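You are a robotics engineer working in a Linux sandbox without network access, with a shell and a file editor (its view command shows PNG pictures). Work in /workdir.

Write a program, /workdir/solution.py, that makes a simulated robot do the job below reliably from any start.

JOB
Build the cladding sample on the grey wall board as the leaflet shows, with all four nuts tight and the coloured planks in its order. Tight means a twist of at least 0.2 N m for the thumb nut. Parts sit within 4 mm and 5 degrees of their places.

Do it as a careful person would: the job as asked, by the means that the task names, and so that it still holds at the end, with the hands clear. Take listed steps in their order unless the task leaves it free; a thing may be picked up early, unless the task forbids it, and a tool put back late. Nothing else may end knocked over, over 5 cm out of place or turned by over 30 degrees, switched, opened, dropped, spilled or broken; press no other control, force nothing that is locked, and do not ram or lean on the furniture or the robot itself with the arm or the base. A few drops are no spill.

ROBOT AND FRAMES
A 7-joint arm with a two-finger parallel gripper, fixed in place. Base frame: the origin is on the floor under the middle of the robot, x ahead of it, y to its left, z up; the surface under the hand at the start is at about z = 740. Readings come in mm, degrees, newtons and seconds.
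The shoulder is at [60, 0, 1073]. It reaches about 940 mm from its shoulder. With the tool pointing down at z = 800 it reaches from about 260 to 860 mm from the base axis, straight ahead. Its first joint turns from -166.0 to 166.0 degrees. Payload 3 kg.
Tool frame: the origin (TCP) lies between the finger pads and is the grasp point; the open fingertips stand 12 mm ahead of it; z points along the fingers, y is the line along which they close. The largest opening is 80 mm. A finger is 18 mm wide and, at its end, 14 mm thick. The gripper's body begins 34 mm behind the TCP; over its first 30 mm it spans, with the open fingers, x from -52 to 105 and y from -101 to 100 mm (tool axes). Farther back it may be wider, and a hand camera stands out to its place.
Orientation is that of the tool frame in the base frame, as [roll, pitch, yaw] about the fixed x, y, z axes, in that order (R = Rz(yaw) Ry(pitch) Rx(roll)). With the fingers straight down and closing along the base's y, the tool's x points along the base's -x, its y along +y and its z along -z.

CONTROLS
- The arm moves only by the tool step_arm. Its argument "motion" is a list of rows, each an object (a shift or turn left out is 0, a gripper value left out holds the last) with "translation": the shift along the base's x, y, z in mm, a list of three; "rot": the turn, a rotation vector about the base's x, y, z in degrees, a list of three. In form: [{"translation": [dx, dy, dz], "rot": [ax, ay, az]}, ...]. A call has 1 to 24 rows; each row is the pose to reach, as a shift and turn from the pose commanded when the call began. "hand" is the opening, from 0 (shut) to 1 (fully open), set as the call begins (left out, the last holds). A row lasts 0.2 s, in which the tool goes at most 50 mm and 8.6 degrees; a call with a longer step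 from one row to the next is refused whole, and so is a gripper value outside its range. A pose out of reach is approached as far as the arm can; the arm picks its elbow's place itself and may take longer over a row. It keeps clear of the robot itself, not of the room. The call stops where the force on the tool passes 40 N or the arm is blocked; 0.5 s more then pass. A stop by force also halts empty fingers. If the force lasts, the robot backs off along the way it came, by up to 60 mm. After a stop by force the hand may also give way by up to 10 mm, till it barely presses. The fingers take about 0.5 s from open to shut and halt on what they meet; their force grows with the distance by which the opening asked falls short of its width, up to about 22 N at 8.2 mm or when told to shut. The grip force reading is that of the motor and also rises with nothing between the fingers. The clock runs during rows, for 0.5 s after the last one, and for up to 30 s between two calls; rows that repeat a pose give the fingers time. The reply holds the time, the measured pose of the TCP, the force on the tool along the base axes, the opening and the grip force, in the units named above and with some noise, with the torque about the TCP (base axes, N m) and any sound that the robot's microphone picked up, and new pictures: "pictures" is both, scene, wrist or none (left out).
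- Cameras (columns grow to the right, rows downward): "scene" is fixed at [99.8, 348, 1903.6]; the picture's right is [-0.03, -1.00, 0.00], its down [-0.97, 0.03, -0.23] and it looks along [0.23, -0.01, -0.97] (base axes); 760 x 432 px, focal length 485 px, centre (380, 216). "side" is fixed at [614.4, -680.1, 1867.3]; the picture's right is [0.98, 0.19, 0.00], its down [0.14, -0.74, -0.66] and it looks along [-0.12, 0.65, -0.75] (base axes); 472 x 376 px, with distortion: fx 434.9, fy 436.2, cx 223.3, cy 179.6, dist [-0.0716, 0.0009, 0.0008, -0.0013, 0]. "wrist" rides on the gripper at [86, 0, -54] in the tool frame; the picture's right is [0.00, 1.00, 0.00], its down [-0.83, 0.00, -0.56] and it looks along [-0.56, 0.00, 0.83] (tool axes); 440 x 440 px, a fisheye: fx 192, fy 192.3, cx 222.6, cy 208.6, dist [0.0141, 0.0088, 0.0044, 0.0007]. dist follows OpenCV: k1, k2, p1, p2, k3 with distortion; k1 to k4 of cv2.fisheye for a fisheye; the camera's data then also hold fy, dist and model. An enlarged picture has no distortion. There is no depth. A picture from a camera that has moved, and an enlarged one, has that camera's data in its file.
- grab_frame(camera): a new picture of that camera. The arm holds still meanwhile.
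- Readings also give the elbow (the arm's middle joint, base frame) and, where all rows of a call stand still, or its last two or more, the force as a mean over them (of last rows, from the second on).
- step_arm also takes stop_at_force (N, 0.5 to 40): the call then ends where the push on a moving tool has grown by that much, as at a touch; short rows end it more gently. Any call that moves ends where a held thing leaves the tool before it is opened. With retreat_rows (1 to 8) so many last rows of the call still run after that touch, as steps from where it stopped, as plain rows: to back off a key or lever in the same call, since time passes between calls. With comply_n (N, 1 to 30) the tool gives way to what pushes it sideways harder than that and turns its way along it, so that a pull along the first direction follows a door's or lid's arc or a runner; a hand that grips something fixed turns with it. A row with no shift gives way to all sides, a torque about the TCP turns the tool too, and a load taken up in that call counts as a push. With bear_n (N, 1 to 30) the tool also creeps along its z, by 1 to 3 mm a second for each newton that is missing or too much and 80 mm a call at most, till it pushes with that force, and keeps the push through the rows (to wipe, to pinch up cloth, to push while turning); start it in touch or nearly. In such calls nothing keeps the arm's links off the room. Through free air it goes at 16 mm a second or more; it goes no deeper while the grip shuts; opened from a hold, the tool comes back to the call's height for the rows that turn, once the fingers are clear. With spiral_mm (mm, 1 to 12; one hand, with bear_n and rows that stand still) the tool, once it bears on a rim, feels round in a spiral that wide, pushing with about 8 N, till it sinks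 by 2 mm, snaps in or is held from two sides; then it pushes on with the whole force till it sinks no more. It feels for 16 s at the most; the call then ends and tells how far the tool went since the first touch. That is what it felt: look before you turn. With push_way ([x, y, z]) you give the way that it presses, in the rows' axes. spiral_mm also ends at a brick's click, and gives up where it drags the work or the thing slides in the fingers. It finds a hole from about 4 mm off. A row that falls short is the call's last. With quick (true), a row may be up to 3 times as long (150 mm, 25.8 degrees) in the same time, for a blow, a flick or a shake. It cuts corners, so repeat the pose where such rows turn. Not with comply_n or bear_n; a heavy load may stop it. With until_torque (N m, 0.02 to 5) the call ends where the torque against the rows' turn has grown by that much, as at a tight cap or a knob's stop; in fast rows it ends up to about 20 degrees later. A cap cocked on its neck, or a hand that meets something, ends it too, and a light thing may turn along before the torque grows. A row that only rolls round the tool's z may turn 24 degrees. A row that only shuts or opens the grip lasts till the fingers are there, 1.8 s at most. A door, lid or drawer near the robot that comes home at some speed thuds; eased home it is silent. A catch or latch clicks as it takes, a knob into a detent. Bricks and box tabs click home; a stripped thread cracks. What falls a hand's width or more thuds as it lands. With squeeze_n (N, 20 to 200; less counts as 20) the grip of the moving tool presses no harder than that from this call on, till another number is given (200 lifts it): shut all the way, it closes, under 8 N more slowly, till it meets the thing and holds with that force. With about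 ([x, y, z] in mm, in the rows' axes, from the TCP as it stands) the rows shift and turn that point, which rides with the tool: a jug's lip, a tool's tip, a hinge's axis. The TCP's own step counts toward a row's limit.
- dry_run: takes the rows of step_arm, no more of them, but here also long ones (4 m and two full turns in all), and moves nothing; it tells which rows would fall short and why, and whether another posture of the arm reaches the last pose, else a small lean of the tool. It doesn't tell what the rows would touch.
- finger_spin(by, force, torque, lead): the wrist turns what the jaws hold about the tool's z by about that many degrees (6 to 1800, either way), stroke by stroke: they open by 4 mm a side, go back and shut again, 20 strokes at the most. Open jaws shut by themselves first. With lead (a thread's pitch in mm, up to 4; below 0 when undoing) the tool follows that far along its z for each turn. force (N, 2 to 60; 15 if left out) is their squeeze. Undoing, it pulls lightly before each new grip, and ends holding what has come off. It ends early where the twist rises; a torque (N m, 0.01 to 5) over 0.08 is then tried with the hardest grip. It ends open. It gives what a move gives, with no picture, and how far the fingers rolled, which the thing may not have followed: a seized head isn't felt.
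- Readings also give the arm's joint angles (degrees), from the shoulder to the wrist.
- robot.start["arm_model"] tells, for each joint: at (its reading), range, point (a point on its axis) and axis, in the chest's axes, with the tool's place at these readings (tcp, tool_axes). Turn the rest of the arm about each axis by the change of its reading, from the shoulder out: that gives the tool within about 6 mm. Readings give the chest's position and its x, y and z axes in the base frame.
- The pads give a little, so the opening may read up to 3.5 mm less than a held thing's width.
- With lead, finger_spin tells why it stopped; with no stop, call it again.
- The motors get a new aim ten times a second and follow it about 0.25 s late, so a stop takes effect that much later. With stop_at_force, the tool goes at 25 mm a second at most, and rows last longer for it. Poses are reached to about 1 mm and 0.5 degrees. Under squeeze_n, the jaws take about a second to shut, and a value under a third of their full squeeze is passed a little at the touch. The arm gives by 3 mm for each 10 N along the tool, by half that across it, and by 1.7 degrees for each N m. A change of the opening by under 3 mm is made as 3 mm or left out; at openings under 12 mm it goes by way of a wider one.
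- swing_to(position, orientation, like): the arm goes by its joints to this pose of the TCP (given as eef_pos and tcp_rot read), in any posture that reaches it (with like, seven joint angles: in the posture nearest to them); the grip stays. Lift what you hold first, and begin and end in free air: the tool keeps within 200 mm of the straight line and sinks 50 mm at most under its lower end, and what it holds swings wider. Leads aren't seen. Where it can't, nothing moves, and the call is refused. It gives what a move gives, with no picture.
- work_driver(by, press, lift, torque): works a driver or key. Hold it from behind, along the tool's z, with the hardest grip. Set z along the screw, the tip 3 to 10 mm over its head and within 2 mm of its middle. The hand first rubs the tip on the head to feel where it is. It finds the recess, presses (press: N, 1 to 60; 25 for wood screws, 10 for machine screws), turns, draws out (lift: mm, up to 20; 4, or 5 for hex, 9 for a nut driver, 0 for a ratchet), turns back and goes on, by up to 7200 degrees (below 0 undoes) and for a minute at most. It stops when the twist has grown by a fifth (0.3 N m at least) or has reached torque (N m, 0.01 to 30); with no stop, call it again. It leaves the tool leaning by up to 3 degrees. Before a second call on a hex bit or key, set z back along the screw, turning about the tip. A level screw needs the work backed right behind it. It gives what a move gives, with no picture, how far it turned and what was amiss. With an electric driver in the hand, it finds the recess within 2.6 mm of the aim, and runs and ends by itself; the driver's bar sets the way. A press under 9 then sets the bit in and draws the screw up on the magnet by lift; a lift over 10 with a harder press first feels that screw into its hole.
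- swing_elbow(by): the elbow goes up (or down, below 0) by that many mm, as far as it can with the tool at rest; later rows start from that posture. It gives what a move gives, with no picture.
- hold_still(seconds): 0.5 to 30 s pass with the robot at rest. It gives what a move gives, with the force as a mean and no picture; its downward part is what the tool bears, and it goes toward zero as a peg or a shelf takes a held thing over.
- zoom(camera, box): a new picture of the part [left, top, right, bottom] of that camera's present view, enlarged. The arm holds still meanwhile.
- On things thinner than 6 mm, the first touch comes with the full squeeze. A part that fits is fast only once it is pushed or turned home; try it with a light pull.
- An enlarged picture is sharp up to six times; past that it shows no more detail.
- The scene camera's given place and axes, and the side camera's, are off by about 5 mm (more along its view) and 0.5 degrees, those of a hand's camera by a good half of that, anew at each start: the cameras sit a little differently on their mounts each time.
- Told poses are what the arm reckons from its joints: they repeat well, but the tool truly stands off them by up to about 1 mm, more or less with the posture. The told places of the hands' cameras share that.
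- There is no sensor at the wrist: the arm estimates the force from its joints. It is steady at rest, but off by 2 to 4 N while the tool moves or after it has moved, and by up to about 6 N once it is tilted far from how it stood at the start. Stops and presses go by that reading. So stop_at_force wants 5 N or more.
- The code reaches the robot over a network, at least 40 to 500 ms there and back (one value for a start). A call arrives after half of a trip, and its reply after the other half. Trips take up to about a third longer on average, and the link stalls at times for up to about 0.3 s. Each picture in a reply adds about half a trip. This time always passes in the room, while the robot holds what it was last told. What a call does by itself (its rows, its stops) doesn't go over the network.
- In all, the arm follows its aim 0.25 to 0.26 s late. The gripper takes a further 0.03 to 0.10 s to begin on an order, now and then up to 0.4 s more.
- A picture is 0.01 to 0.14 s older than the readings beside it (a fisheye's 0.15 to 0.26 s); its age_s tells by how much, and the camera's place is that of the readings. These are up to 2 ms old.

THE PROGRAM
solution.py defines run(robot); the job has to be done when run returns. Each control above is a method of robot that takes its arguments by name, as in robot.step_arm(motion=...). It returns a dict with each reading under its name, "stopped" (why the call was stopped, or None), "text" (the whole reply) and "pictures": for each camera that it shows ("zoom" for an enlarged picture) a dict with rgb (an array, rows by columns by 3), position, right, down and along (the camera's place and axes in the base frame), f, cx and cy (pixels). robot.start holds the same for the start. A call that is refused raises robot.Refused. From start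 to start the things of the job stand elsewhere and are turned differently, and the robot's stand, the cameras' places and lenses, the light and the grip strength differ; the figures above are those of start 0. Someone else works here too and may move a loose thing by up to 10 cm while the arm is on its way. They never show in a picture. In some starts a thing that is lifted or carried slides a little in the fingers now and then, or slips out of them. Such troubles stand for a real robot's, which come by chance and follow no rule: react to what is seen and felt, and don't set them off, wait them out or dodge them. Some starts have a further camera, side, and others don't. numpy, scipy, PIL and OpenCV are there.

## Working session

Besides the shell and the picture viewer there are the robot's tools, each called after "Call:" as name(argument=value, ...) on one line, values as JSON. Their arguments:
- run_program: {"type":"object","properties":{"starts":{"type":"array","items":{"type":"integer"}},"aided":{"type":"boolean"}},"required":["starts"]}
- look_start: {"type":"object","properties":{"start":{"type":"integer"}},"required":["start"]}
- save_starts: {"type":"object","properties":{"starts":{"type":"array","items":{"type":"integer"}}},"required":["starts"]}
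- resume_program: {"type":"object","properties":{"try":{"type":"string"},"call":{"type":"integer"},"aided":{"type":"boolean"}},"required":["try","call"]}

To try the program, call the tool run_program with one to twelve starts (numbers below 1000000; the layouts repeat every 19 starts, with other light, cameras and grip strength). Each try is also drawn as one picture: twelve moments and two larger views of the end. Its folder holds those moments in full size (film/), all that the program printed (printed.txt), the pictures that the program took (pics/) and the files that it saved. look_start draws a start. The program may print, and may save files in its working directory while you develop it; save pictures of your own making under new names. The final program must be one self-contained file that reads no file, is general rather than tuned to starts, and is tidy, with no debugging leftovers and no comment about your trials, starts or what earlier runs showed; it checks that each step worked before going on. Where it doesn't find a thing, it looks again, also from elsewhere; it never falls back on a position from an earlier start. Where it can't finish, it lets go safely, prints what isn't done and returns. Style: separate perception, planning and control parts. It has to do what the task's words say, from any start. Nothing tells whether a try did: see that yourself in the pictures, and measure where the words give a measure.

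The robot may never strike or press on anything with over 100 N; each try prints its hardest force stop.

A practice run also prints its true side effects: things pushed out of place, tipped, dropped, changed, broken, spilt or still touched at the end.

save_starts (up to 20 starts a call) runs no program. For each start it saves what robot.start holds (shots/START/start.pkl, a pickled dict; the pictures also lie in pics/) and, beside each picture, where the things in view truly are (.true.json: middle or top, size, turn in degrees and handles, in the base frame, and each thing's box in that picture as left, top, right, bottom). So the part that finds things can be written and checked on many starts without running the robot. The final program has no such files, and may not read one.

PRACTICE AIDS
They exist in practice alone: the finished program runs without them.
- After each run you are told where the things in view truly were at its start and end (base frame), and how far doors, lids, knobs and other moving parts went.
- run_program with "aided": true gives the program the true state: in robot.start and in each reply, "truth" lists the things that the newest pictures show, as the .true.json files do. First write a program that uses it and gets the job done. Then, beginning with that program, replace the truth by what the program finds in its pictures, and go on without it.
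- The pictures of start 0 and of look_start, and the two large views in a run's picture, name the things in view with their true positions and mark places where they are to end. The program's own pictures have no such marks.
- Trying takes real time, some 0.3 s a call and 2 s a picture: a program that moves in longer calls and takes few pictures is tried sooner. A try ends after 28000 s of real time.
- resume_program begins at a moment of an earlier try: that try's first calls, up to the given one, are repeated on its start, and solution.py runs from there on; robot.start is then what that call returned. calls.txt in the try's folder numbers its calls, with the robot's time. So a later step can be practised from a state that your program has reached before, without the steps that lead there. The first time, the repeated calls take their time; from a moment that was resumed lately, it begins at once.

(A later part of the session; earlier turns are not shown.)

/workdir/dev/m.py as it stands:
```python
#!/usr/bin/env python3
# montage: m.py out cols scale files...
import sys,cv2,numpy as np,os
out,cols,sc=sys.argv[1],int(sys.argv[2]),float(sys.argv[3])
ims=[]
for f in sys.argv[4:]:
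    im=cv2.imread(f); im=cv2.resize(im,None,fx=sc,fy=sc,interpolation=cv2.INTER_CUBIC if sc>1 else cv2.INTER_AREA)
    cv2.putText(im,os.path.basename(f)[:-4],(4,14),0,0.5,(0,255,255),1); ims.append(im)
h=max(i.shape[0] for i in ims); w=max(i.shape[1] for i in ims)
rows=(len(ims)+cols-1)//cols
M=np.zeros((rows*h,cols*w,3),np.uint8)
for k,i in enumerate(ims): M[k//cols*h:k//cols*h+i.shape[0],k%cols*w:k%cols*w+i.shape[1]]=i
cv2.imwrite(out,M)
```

```bash
cd /workdir; cut -c1-150 runs/019_start20/events.log | grep -v "take_in\|ADVANCE\|^ \|Traceback\|^$" | awk 'NR<=16 || (NR>52 && NR<=150)' | cut -d' ' -f1,3-
```

```text
[27 plan pad seat c1.3 tilt-0 tw7 s0.00 w40 p6.0 at 69.8 485.2 740.0 6.3 586.8 425.6 760.0 -52.5 cpu0.1
[30 close pad d[-0.0 0.4 0.0 0.2] sup0.98 n176
[30 plan pad seat c0.1 tilt-0 tw7 s0.00 w40 p6.0 at 71.2 485.2 740.0 5.8 586.8 425.6 760.0 -52.5 cpu0.1
[33 feel False off[0.1 -0.6 -0.6] w52.1
[35 feel False off[0.1 -0.4 0.1] w39.2
[38 inhand pad d[-3.2 0.0 0.3 0.0 0.1 -0.0] sup1.00 n147 cpu0.1
[38 board d[0.4 -0.1 -1.0 0.2] sup0.87 n135 cpu0.0
[40 feel False off[0.1 0.6 1.7] w39.2
[42 feel False off[-0.5 0.1 0.4] w49.0
[44 board d[0.4 -0.1 -0.8 -0.0] sup0.89 n291 cpu0.0
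[44 onboard pad d[0.1 0.2 -0.3 0.6 -0.1 0.1] z-0.3 sup0.88 n176
[44 plan pad seat c0.8 tilt-0 tw-59 s0.00 w40 p6.0 at 325.8 668.5 740.0 -80.6 477.3 567.6 760.0 -52.4 cpu0.1
[47 close pad d[-0.3 0.1 0.0 0.1] sup0.95 n176
[47 plan pad seat c0.2 tilt-0 tw-59 s0.00 w40 p6.0 at 325.5 670.0 740.0 -80.8 477.3 567.6 760.0 -52.4 cpu0.1
[50 feel False off[-0.1 0.5 -0.2] w52.1
[52 feel False off[0.3 0.5 -0.4] w39.2
[118 plan pad seat c0.5 tilt-0 tw56 s0.45 w40 p6.0 at 343.0 717.8 740.0 -146.0 446.9 316.5 760.0 127.4 cpu0.0
[121 feel False off[0.1 0.0 0.3] w52.1
[123 feel False off[-0.4 -0.3 -0.7] w39.2
[126 inhand pad d[-4.6 0.0 1.5 -0.1 0.2 -0.5] sup0.99 n148 cpu0.1
[126 board d[-0.9 -0.1 -1.8 0.7] sup0.82 n318 cpu0.3
[129 feel True off[0.2 0.4 2.5] w39.2
[131 feel False off[-0.5 0.3 -0.4] w49.0
[133 board d[-0.0 -0.5 -1.7 0.2] sup0.85 n381 cpu0.0
[133 onboard pad d[-0.1 0.0 0.5 -0.3 -0.2 -0.1] z0.5 sup0.90 n176
[133 plan bracket seat c0.8 tilt-0 tw54 s0.00 w40 p6.0 at 164.5 549.2 740.0 -135.2 456.9 325.0 770.0 127.6 cpu0.3
[136 close bracket d[0.1 -0.1 0.0 0.1] sup0.86 n305
[136 plan bracket seat c0.1 tilt-0 tw54 s0.00 w40 p6.0 at 165.5 549.8 740.0 -135.4 456.9 325.0 770.0 127.6 cpu0.3
[139 feel False off[0.4 -0.0 0.1] w52.1
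[141 feel False off[0.4 -0.4 -0.1] w39.5
[144 inhand bracket d[-2.7 0.1 2.0 0.7 -0.5 0.5] sup0.91 n262 cpu0.1
[144 board d[0.3 0.7 -1.7 -0.2] sup0.99 n354 cpu0.0
[147 feel False off[-0.1 0.6 2.4] w39.5
[149 feel False off[0.3 0.3 -0.2] w49.3
[151 board d[-0.6 -0.7 -0.5 0.2] sup0.74 n643 cpu0.1
[151 onboard bracket d[0.2 0.2 -0.4 0.5 0.0 1.1] z9.6 sup0.76 n302
[151 plan bracket seat c0.9 tilt-0 tw31 s0.00 w40 p6.0 at 179.6 635.6 740.0 -158.3 346.8 468.0 770.0 127.6 cpu0.3
[154 close bracket d[0.3 0.1 0.0 0.1] sup0.85 n305
[154 plan bracket seat c0.2 tilt-0 tw32 s0.00 w40 p6.0 at 179.8 635.2 740.0 -158.2 346.8 468.0 770.0 127.6 cpu0.2
[157 feel False off[0.6 -0.4 0.3] w52.5
[159 feel False off[0.6 -0.6 0.1] w39.5
[162 inhand bracket d[-3.3 0.2 2.1 -0.7 -0.1 0.5] sup0.84 n263 cpu0.2
[162 board d[0.9 -0.8 -1.2 -0.7] sup0.94 n364 cpu0.1
[164 feel False off[0.3 0.2 1.8] w39.5
[166 feel False off[-0.1 -0.4 0.1] w49.3
[168 board d[-0.5 0.6 -0.9 0.5] sup0.60 n648 cpu0.1
[168 onboard bracket d[-0.4 0.0 -0.2 0.4 0.2 -2.4] z9.8 sup0.80 n296
[168 plan bracket seat c0.7 tilt-0 tw-10 s0.00 w40 p6.0 at 32.3 644.7 740.0 -6.8 576.2 416.5 770.0 -52.6 cpu0.1
[171 close bracket d[-0.1 0.3 0.0 0.0] sup0.76 n201
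[171 plan bracket seat c0.1 tilt-0 tw-9 s0.00 w40 p6.0 at 31.7 643.8 740.0 -6.4 576.2 416.5 770.0 -52.6 cpu0.1
[174 feel False off[-0.1 0.1 -0.0] w52.5
[176 feel False off[-0.6 -0.3 -0.8] w39.5
[180 inhand bracket d[-3.2 0.2 1.4 0.2 0.8 -0.6] sup0.91 n139 cpu0.2
[180 board d[-0.5 -0.1 -1.4 0.2] sup0.94 n172 cpu0.1
[182 feel False off[0.5 0.4 2.0] w39.5
[184 feel False off[0.4 0.0 0.5] w49.7
[186 board d[0.5 0.9 -2.0 -0.0] sup0.83 n307 cpu0.1
[186 onboard bracket d[0.1 -0.4 0.6 -0.0 0.1 -0.3] z10.6 sup0.78 n199
[186 plan bracket table c11.4 tilt33 tw175 s0.78 w6 p6.0 at 306.0 837.0 740.0 81.2 248.4 732.3 740.0 81.2 cpu0.2
[190 close bracket d[-0.3 -0.2 0.0 0.2] sup0.88 n302
[190 plan bracket table c11.4 tilt33 tw174 s0.78 w6 p6.0 at 306.0 837.1 740.0 81.2 248.4 732.3 740.0 81.2 cpu0.2
[193 feel False off[0.5 0.2 1.2] w17.8
[195 feel False off[0.6 -0.1 -0.6] w4.5
[198 inhand bracket d[-4.2 -0.0 1.7 0.8 -0.1 -0.2] sup0.81 n216 cpu0.1
[200 feel False off[0.0 0.2 -0.1] w4.5
[202 feel False off[0.0 0.2 -0.2] w14.7
[205 close bracket d[-0.1 -0.1 0.0 -0.1] sup0.89 n275
[205 plan bracket seat c0.5 tilt-0 tw97 s0.10 w40 p6.0 at 250.5 734.2 740.0 80.9 467.3 560.1 770.0 -52.4 cpu0.1
[208 close bracket d[-1.1 -0.6 0.0 0.2] sup0.86 n201
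[208 plan bracket seat c0.2 tilt-0 tw97 s0.08 w40 p6.0 at 251.0 733.0 740.0 81.1 467.3 560.1 770.0 -52.4 cpu0.1
[211 feel False off[0.1 -0.3 0.5] w51.8
[213 feel False off[-0.1 -0.5 -0.2] w39.5
[216 inhand bracket d[-4.5 -0.3 2.0 0.3 0.7 0.6] sup0.78 n138 cpu0.2
[216 board d[-0.2 -0.3 0.3 -0.1] sup0.96 n174 cpu0.1
[218 feel False off[-0.1 0.4 0.3] w39.5
[220 feel False off[0.1 0.6 -0.1] w49.7
[222 board d[0.1 -0.3 -1.2 0.1] sup0.82 n302 cpu0.1
[222 onboard bracket d[0.1 0.2 -0.1 0.0 -0.1 -0.1] z9.9 sup0.75 n201
[222 plan thumb nut seat c0.5 tilt-0 tw-9 s0.00 w27 p6.0 at 209.7 395.5 740.0 0.5 594.3 430.6 784.0 -22.5 cpu0.3
[225 close thumb nut d[-0.2 -0.0 0.0 -0.2] sup0.89 n172
[225 plan thumb nut seat c0.1 tilt-0 tw-10 s0.00 w27 p6.0 at 210.3 395.3 740.0 -0.6 594.3 430.6 784.0 -22.5 cpu0.3
[228 feel False off[0.1 -0.1 0.5] w38.8
[230 feel False off[0.1 -0.1 -0.0] w26.6
[233 inhand thumb nut d[-2.1 0.1 1.5 -0.2 0.9 0.0] sup0.91 n137 cpu0.1
[233 board d[-0.5 0.4 -1.4 -0.0] sup0.80 n457 cpu0.1
[235 feel False off[0.2 -0.2 1.6] w26.6
[238 board d[0.6 -0.6 -0.3 0.1] sup0.89 n324 cpu0.1
[238 onboard thumb nut d[1.0 0.9 -3.9 0.0 0.0 0.0] z20.1 sup0.89 n187
[252 board d[1.0 0.7 -0.4 0.2] sup0.89 n318 cpu0.1
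[252 onboard thumb nut d[0.6 0.5 -1.9 0.0 0.0 0.0] z18.1 sup0.94 n186
[266 board d[0.1 -0.1 -0.6 0.1] sup0.89 n310 cpu0.1
[266 onboard thumb nut d[0.7 0.5 -2.4 0.0 0.0 0.0] z15.7 sup0.95 n185
[272 board d[-0.1 -0.1 -0.6 -0.1] sup0.88 n298 cpu0.1
[272 onboard thumb nut d[0.5 0.5 -0.6 0.0 0.0 0.0] z15.1 sup0.93 n187
[276 board d[-0.2 0.2 -0.3 -0.0] sup0.88 n299 cpu0.1
[276 onboard thumb nut d[0.5 0.5 -0.4 0.0 0.0 0.0] z14.7 sup0.92 n185
[301 feel False off[0.1 -0.1 -0.1] w31.8
[303 board d[-0.1 0.2 -0.5 -0.2] sup0.88 n673 cpu0.1
[303 onboard bracket d[0.1 0.0 -0.1 0.0 0.0 -0.3] z9.9 sup0.68 n250; thumb nut d[-0.7 0.7 -1.1 0.0 0.0 0.0] z12.9 sup0.95 n172
[303 plan thumb nut seat c0.6 tilt-0 tw55 s0.00 w27 p6.0 at 379.3 247.0 740.0 2.5 440.2 311.0 784.0 -52.4 cpu0.2
[306 close thumb nut d[-0.3 -0.1 0.0 -0.3] sup0.90 n172
[306 plan thumb nut seat c0.1 tilt-0 tw52 s0.00 w27 p6.0 at 380.1 246.0 740.0 -0.2 440.2 311.0 784.0 -52.4 cpu0.2
[309 feel False off[0.8 -0.1 -0.6] w38.8
[311 feel False off[0.4 -0.6 -0.3] w26.6
[314 inhand thumb nut d[-3.2 -0.1 0.4 2.5 0.3 0.0] sup0.91 n138 cpu0.1
[314 board d[0.1 0.8 -0.9 -0.2] sup0.86 n728 cpu0.1
[317 feel False off[-0.5 0.4 0.8] w26.6
[320 board d[0.4 0.1 -1.8 -0.0] sup0.77 n486 cpu0.1
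[320 onboard thumb nut d[0.1 -0.0 -2.4 0.0 0.0 0.0] z21.6 sup0.97 n187
[334 board d[-0.2 0.2 -1.6 0.3] sup0.82 n463 cpu0.1
[334 onboard thumb nut d[0.1 0.2 -2.3 0.0 0.0 0.0] z19.3 sup0.91 n183
[348 board d[-0.2 -0.7 -1.6 0.4] sup0.83 n460 cpu0.1
[348 onboard thumb nut d[0.3 0.4 -2.4 0.0 0.0 0.0] z16.9 sup0.92 n183
[362 board d[-0.4 -0.1 -1.6 -0.0] sup0.83 n433 cpu0.1
```

```bash
cd /workdir; tail -45 runs/019_start21/calls.log | cut -c1-190 | head -20; echo; grep -B9 SETBACK runs/019_start19/calls.log | cut -c1-230;  grep -B7 SETBACK runs/019_start20/calls.log | cut -c1-200; grep -n "40 N\|passed" runs/019_start20/calls.log | cut -c1-250
```

```text
 .34  10 {'stop_at_force': 10.0} p[220.9, 311.3, 778.2] w52.1 F[1.4, 0.6, 0.6] T0.22  
 .35  5 {'stop_at_force': 10.0} p[220.9, 311.1, 754.1] w52.1 F[0.3, -1.2, 0.7] T0.20  
[35 57s] feel False off[-0.0 -0.1 0.5] w52.1
 .36  3 {'hand': 0.0} p[220.8, 311.1, 754.4] w0.0 F[0.0, -0.6, 0.4] T0.08  
 .37  3 {'hand': 0.65} p[220.8, 311.1, 754.4] w51.8 F[0.1, -0.6, 0.4] T0.10  
[37 60s] SETBACK the fingers did not close on the pad
[37 60s] Traceback (most recent call last):
  File "/workdir/src/70_job.py", line 33, in _fit_one
    self._advance(kind)
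    ~~~~~~~~~~~~~^^^^^^
  File "/workdir/dev/spy.py", line 66, in adv
    pickle.dump(state(job),open('s%04d.pkl'%R[0].n,'wb')); log('ADVANCE '+kind.name); return old(job,kind)
                                                                                             ~~~^^^^^^^^^^
  File "/workdir/src/70_job.py", line 69, in _advance
    handler.take(move)
    ~~~~~~~~~~~~^^^^^^
  File "/workdir/src/60_handling.py", line 39, in take
    raise Setback(f'the fingers did not close on the {part.kind.name}')
lib.Setback: the fingers did not close on the pad


 .140  2 {'hand': 0.65} p[277.5, 585.8, 842.2] w52.0 F[0.5, -0.1, 0.8] T-0.18  
 .141  10 {'stop_at_force': 10.0} p[277.0, 586.0, 797.7] w52.0 F[0.2, 0.5, 0.3] T0.01  
 .142  6 {'stop_at_force': 10.0} p[277.3, 586.0, 772.0] w52.0 F[0.3, 1.3, 0.1] T-0.06  
[142 232s] feel False off[0.1 -0.0 -0.4] w52.0
 .143  3 {'hand': 0.0} p[277.4, 586.0, 772.0] w39.6 F[0.4, 1.3, 0.2] T-0.06  
 .144  3 {'stop_at_force': 20.0} p[277.7, 586.1, 784.4] w39.6 F[-0.5, 0.4, 0.0] T-0.08  
[144 235s] feel False off[0.5 0.1 -0.0] w39.6
 .145  2  p[277.6, 586.0, 796.9] w39.6 F[0.5, -0.2, -0.6] T-0.09  
 .146  12  p[382.7, 509.9, 823.9] w0.0 F[1.1, 1.4, -1.2] T-0.13 stopped in row 8: the held thing left the tool; the commanded pose is now the measured one 
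[146 238s] SETBACK the bracket slipped out of the fingers
--
    self.build()
    ~~~~~~~~~~^^
  File "/workdir/src/70_job.py", line 26, in build
    self._fit_one(kind)
    ~~~~~~~~~~~~~^^^^^^
  File "/workdir/src/70_job.py", line 35, in _fit_one
    self._recover(setback)
    ~~~~~~~~~~~~~^^^^^^^^^
  File "/workdir/dev/spy.py", line 70, in rec
    pickle.dump(state(job),open('s%04d.pkl'%R[0].n,'wb')); log('SETBACK '+str(s)); print('[%d]'%R[0].n,str(s)[:90]); return old2(job,s)
[549 1020s] plan slab seat c0.3 tilt-0 tw30 s0.00 w52 p6.0 at 754.6 65.2 740.0 35.2 464.8 441.6 760.0 127.3 cpu0.0
 .550  2 {'hand': 0.8} p[753.0, 65.3, 843.3] w64.0 F[-2.9, -0.6, 1.1] T0.10  
 .551  10 {'stop_at_force': 10.0} p[753.4, 64.9, 798.6] w64.0 F[-1.2, -0.7, 2.3] T0.11  
 .552  6 {'stop_at_force': 10.0} p[753.5, 64.6, 773.4] w64.0 F[-0.2, -0.5, 2.7] T0.22  
[552 1026s] feel False off[0.1 -0.1 -0.1] w64.0
 .553  3 {'hand': 0.0} p[753.9, 64.5, 775.3] w35.0 F[-1.4, -0.1, 4.6] T0.02 stopped in row 1: the force on the tool passed its limit at 40 N (the readings are from after the stop); the c 
 .554  3 {'hand': 0.8} p[753.8, 64.6, 775.3] w64.0 F[-1.7, -0.3, 0.8] T0.09  
[554 1029s] SETBACK the fingers did not close on the slab
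--
  File "/workdir/src/70_job.py", line 26, in build
    self._fit_one(kind)
    ~~~~~~~~~~~~~^^^^^^
  File "/workdir/src/70_job.py", line 35, in _fit_one
    self._recover(setback)
    ~~~~~~~~~~~~~^^^^^^^^^
  File "/workdir/dev/spy.py", line 70, in rec
    pickle.dump(state(job),open('s%04d.pkl'%R[0].n,'wb')); log('SETBACK '+str(s)); print('[%d]'%R[0].n,str(s)[:90]); return old2(job,s)
690: .553  3 {'hand': 0.0} p[753.9, 64.5, 775.3] w35.0 F[-1.4, -0.1, 4.6] T0.02 stopped in row 1: the force on the tool passed its limit at 40 N (the readings are from after the stop); the c 
```

```bash
cd /workdir; grep "^ \." runs/019_start20/calls.log | awk '{n=substr($1,2)+0} (n>=234&&n<=242)||(n>=277&&n<=301)' | cut -c1-150; grep -c until_torque runs/019_start20/calls.log; grep until_torque runs/019_start20/calls.log | cut -c1-125 | tail -16; python3 dev/m.py /tmp/a.png 3 1 runs/019_start20/v0549_close.jpg runs/019_start20/v0038_hand.jpg runs/019_start20/v0272_on.jpg; ls runs/019_start20/film | tail -3
```

```text
 .234  5 {'stop_at_force': 10.0} p[594.1, 427.6, 809.2] w26.6 F[-1.4, -0.7, 0.4] T-0.02  
 .235  4 {'stop_at_force': 7.0} p[594.2, 427.5, 804.2] w26.6 F[-2.6, -2.2, 5.8] T0.11  
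 .236  15 {'bear_n': 6.0} p[591.4, 431.8, 801.9] w26.6 F[-3.6, -4.4, 6.4] T-0.07  
 .237  3 {'hand': 0.4} p[591.4, 431.7, 801.9] w31.8 F[-1.5, -0.6, 1.3] T-0.04  
 .239  9 {'quick': True, 'hand': 0.4} p[594.2, 430.5, 800.2] w31.8 F[-1.0, -0.4, -0.2] T0.05  
 .240  9 {'quick': True, 'hand': 0.0} p[592.9, 431.1, 799.5] w26.2 F[-5.1, -1.8, 0.3] T0.17  
 .241  9 {'quick': True, 'hand': 0.4} p[594.2, 430.4, 799.4] w32.2 F[-2.5, -0.1, 0.2] T0.05  
 .242  9 {'quick': True, 'hand': 0.0} p[593.3, 431.1, 799.1] w26.6 F[-2.0, -3.0, 1.4] T0.08  
 .277  9 {'quick': True, 'hand': 0.4} p[593.6, 430.2, 794.2] w31.8 F[-1.5, 0.8, 0.7] T-0.04  
 .278  3 {'hand': 0.0} p[593.7, 430.1, 794.5] w26.2 F[-1.6, 1.2, 0.9] T-0.03  
 .279  14 {'until_torque': 0.26} p[593.1, 431.6, 794.2] w26.2 F[-2.9, -3.7, 1.3] T0.09  
 .280  3 {'hand': 0.4} p[593.6, 432.4, 794.1] w32.2 F[-0.9, 0.2, 1.3] T0.11  
 .281  9 {'quick': True, 'hand': 0.4} p[594.0, 430.3, 794.2] w32.2 F[-2.2, -0.1, 1.2] T0.04  
 .282  3 {'hand': 0.0} p[594.0, 430.1, 794.4] w26.2 F[-1.7, 0.1, 0.9] T0.06  
 .283  14 {'until_torque': 0.26} p[593.1, 431.4, 794.1] w26.2 F[-1.5, -4.2, 2.1] T0.16  
 .284  3 {'hand': 0.4} p[593.4, 432.4, 794.2] w32.5 F[-0.2, -1.4, 1.4] T0.07  
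 .285  9 {'quick': True, 'hand': 0.4} p[593.8, 430.3, 794.0] w32.5 F[-1.0, -1.2, -0.2] T0.07  
 .286  3 {'hand': 0.0} p[593.9, 430.4, 794.0] w26.9 F[-0.7, -1.3, -0.1] T0.10  
 .287  14 {'until_torque': 0.26} p[593.2, 431.3, 793.5] w26.9 F[-0.3, -4.1, 1.3] T0.03  
 .288  3 {'hand': 0.4} p[593.1, 433.0, 794.7] w31.8 F[-0.7, -1.1, 1.7] T0.02  
 .289  9 {'quick': True, 'hand': 0.4} p[593.9, 430.6, 794.4] w31.8 F[-1.2, -1.1, 0.6] T0.11  
 .290  3 {'hand': 0.0} p[593.9, 430.5, 794.3] w26.2 F[-1.0, -1.3, 0.7] T0.09  
 .291  14 {'until_torque': 0.26} p[593.3, 431.4, 794.1] w26.2 F[-1.9, -3.1, 1.0] T0.09  
 .292  3 {'hand': 0.4} p[593.1, 432.7, 794.1] w32.2 F[-1.4, -0.4, 1.5] T-0.01  
 .293  9 {'quick': True, 'hand': 0.4} p[594.0, 430.2, 794.2] w32.2 F[-0.6, -0.2, 0.1] T0.04  
 .294  3 {'hand': 0.0} p[594.0, 430.2, 794.3] w26.2 F[0.0, 0.0, 0.2] T0.01  
 .295  14 {'until_torque': 0.26} p[593.8, 430.2, 794.3] w26.2 F[-1.8, -2.5, 1.7] T0.02 stopped in row 3: the torque grew by the amount asked; the comm
 .296  3 {'hand': 0.4} p[593.8, 430.3, 794.3] w32.2 F[-0.6, -1.1, 1.9] T0.09  
 .297  4 {'quick': True, 'hand': 0.4} p[594.5, 428.9, 796.9] w32.2 F[-1.5, -0.5, 1.8] T0.00  
 .298  3 {'hand': 0.0} p[594.1, 429.1, 796.9] w26.2 F[-2.2, -0.2, 2.3] T-0.09  
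 .299  14 {'until_torque': 0.32} p[593.4, 429.0, 797.1] w25.9 F[-1.9, -1.9, 2.1] T0.00 stopped in row 3: the torque grew by the amount asked; the comm
 .300  3 {'hand': 0.4} p[593.4, 429.0, 797.1] w31.8 F[-0.9, -0.8, 1.1] T0.12  
 .301  3 {'stop_at_force': 20.0} p[593.5, 428.9, 809.0] w31.8 F[-0.9, -0.6, 0.5] T-0.02  
22
 .365  13 {'until_torque': 0.26} p[438.8, 311.6, 796.4] w26.6 F[-3.7, -3.1, 0.3] T0.04  
 .369  13 {'until_torque': 0.26} p[438.9, 311.6, 796.4] w26.2 F[0.1, -4.2, 0.9] T0.04  
 .373  13 {'until_torque': 0.26} p[438.2, 311.6, 797.0] w26.2 F[-3.4, -2.5, 1.1] T0.19  
 .377  13 {'until_torque': 0.26} p[438.5, 311.1, 797.0] w25.9 F[-1.5, 0.1, 0.7] T-0.10 stopped in row 6: the torque grew by t
 .381  13 {'until_torque': 0.32} p[438.9, 309.6, 797.2] w25.9 F[-0.4, 0.9, 0.2] T-0.07 stopped in row 3: the torque grew by t
 .445  13 {'until_torque': 0.26} p[330.5, 453.2, 796.5] w26.2 F[-0.8, -4.4, 1.8] T0.06  
 .449  13 {'until_torque': 0.26} p[330.2, 453.1, 796.8] w26.6 F[-0.6, -5.0, 2.3] T0.11  
 .453  13 {'until_torque': 0.26} p[330.6, 453.1, 796.9] w26.6 F[0.0, -4.5, 2.9] T-0.08  
 .457  13 {'until_torque': 0.26} p[330.8, 453.1, 796.7] w26.2 F[-1.1, -5.0, 1.5] T0.14  
 .461  13 {'until_torque': 0.26} p[330.3, 452.6, 797.1] w25.9 F[-0.8, -1.4, 1.3] T-0.17 stopped in row 5: the torque grew by 
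 .465  13 {'until_torque': 0.32} p[330.6, 450.9, 797.4] w25.9 F[-2.4, -1.3, 2.4] T-0.03 stopped in row 2: the torque grew by 
 .526  14 {'until_torque': 0.26} p[485.5, 573.6, 794.9] w26.6 F[-3.7, 3.2, 1.2] T-0.03  
 .530  14 {'until_torque': 0.26} p[485.4, 573.7, 795.2] w26.6 F[-4.8, 2.0, 1.2] T0.04  
 .534  14 {'until_torque': 0.26} p[485.3, 573.7, 795.5] w26.2 F[-5.3, 1.7, 1.3] T0.18  
 .538  14 {'until_torque': 0.26} p[485.4, 572.3, 795.9] w26.2 F[0.9, 0.4, 1.9] T-0.04 stopped in row 10: the torque grew by t
 .542  14 {'until_torque': 0.32} p[486.9, 570.8, 796.8] w25.9 F[-1.3, -0.2, 1.5] T-0.24 stopped in row 3: the torque grew by 
09_765s.png
10_896s.png
11_1029s.png
```

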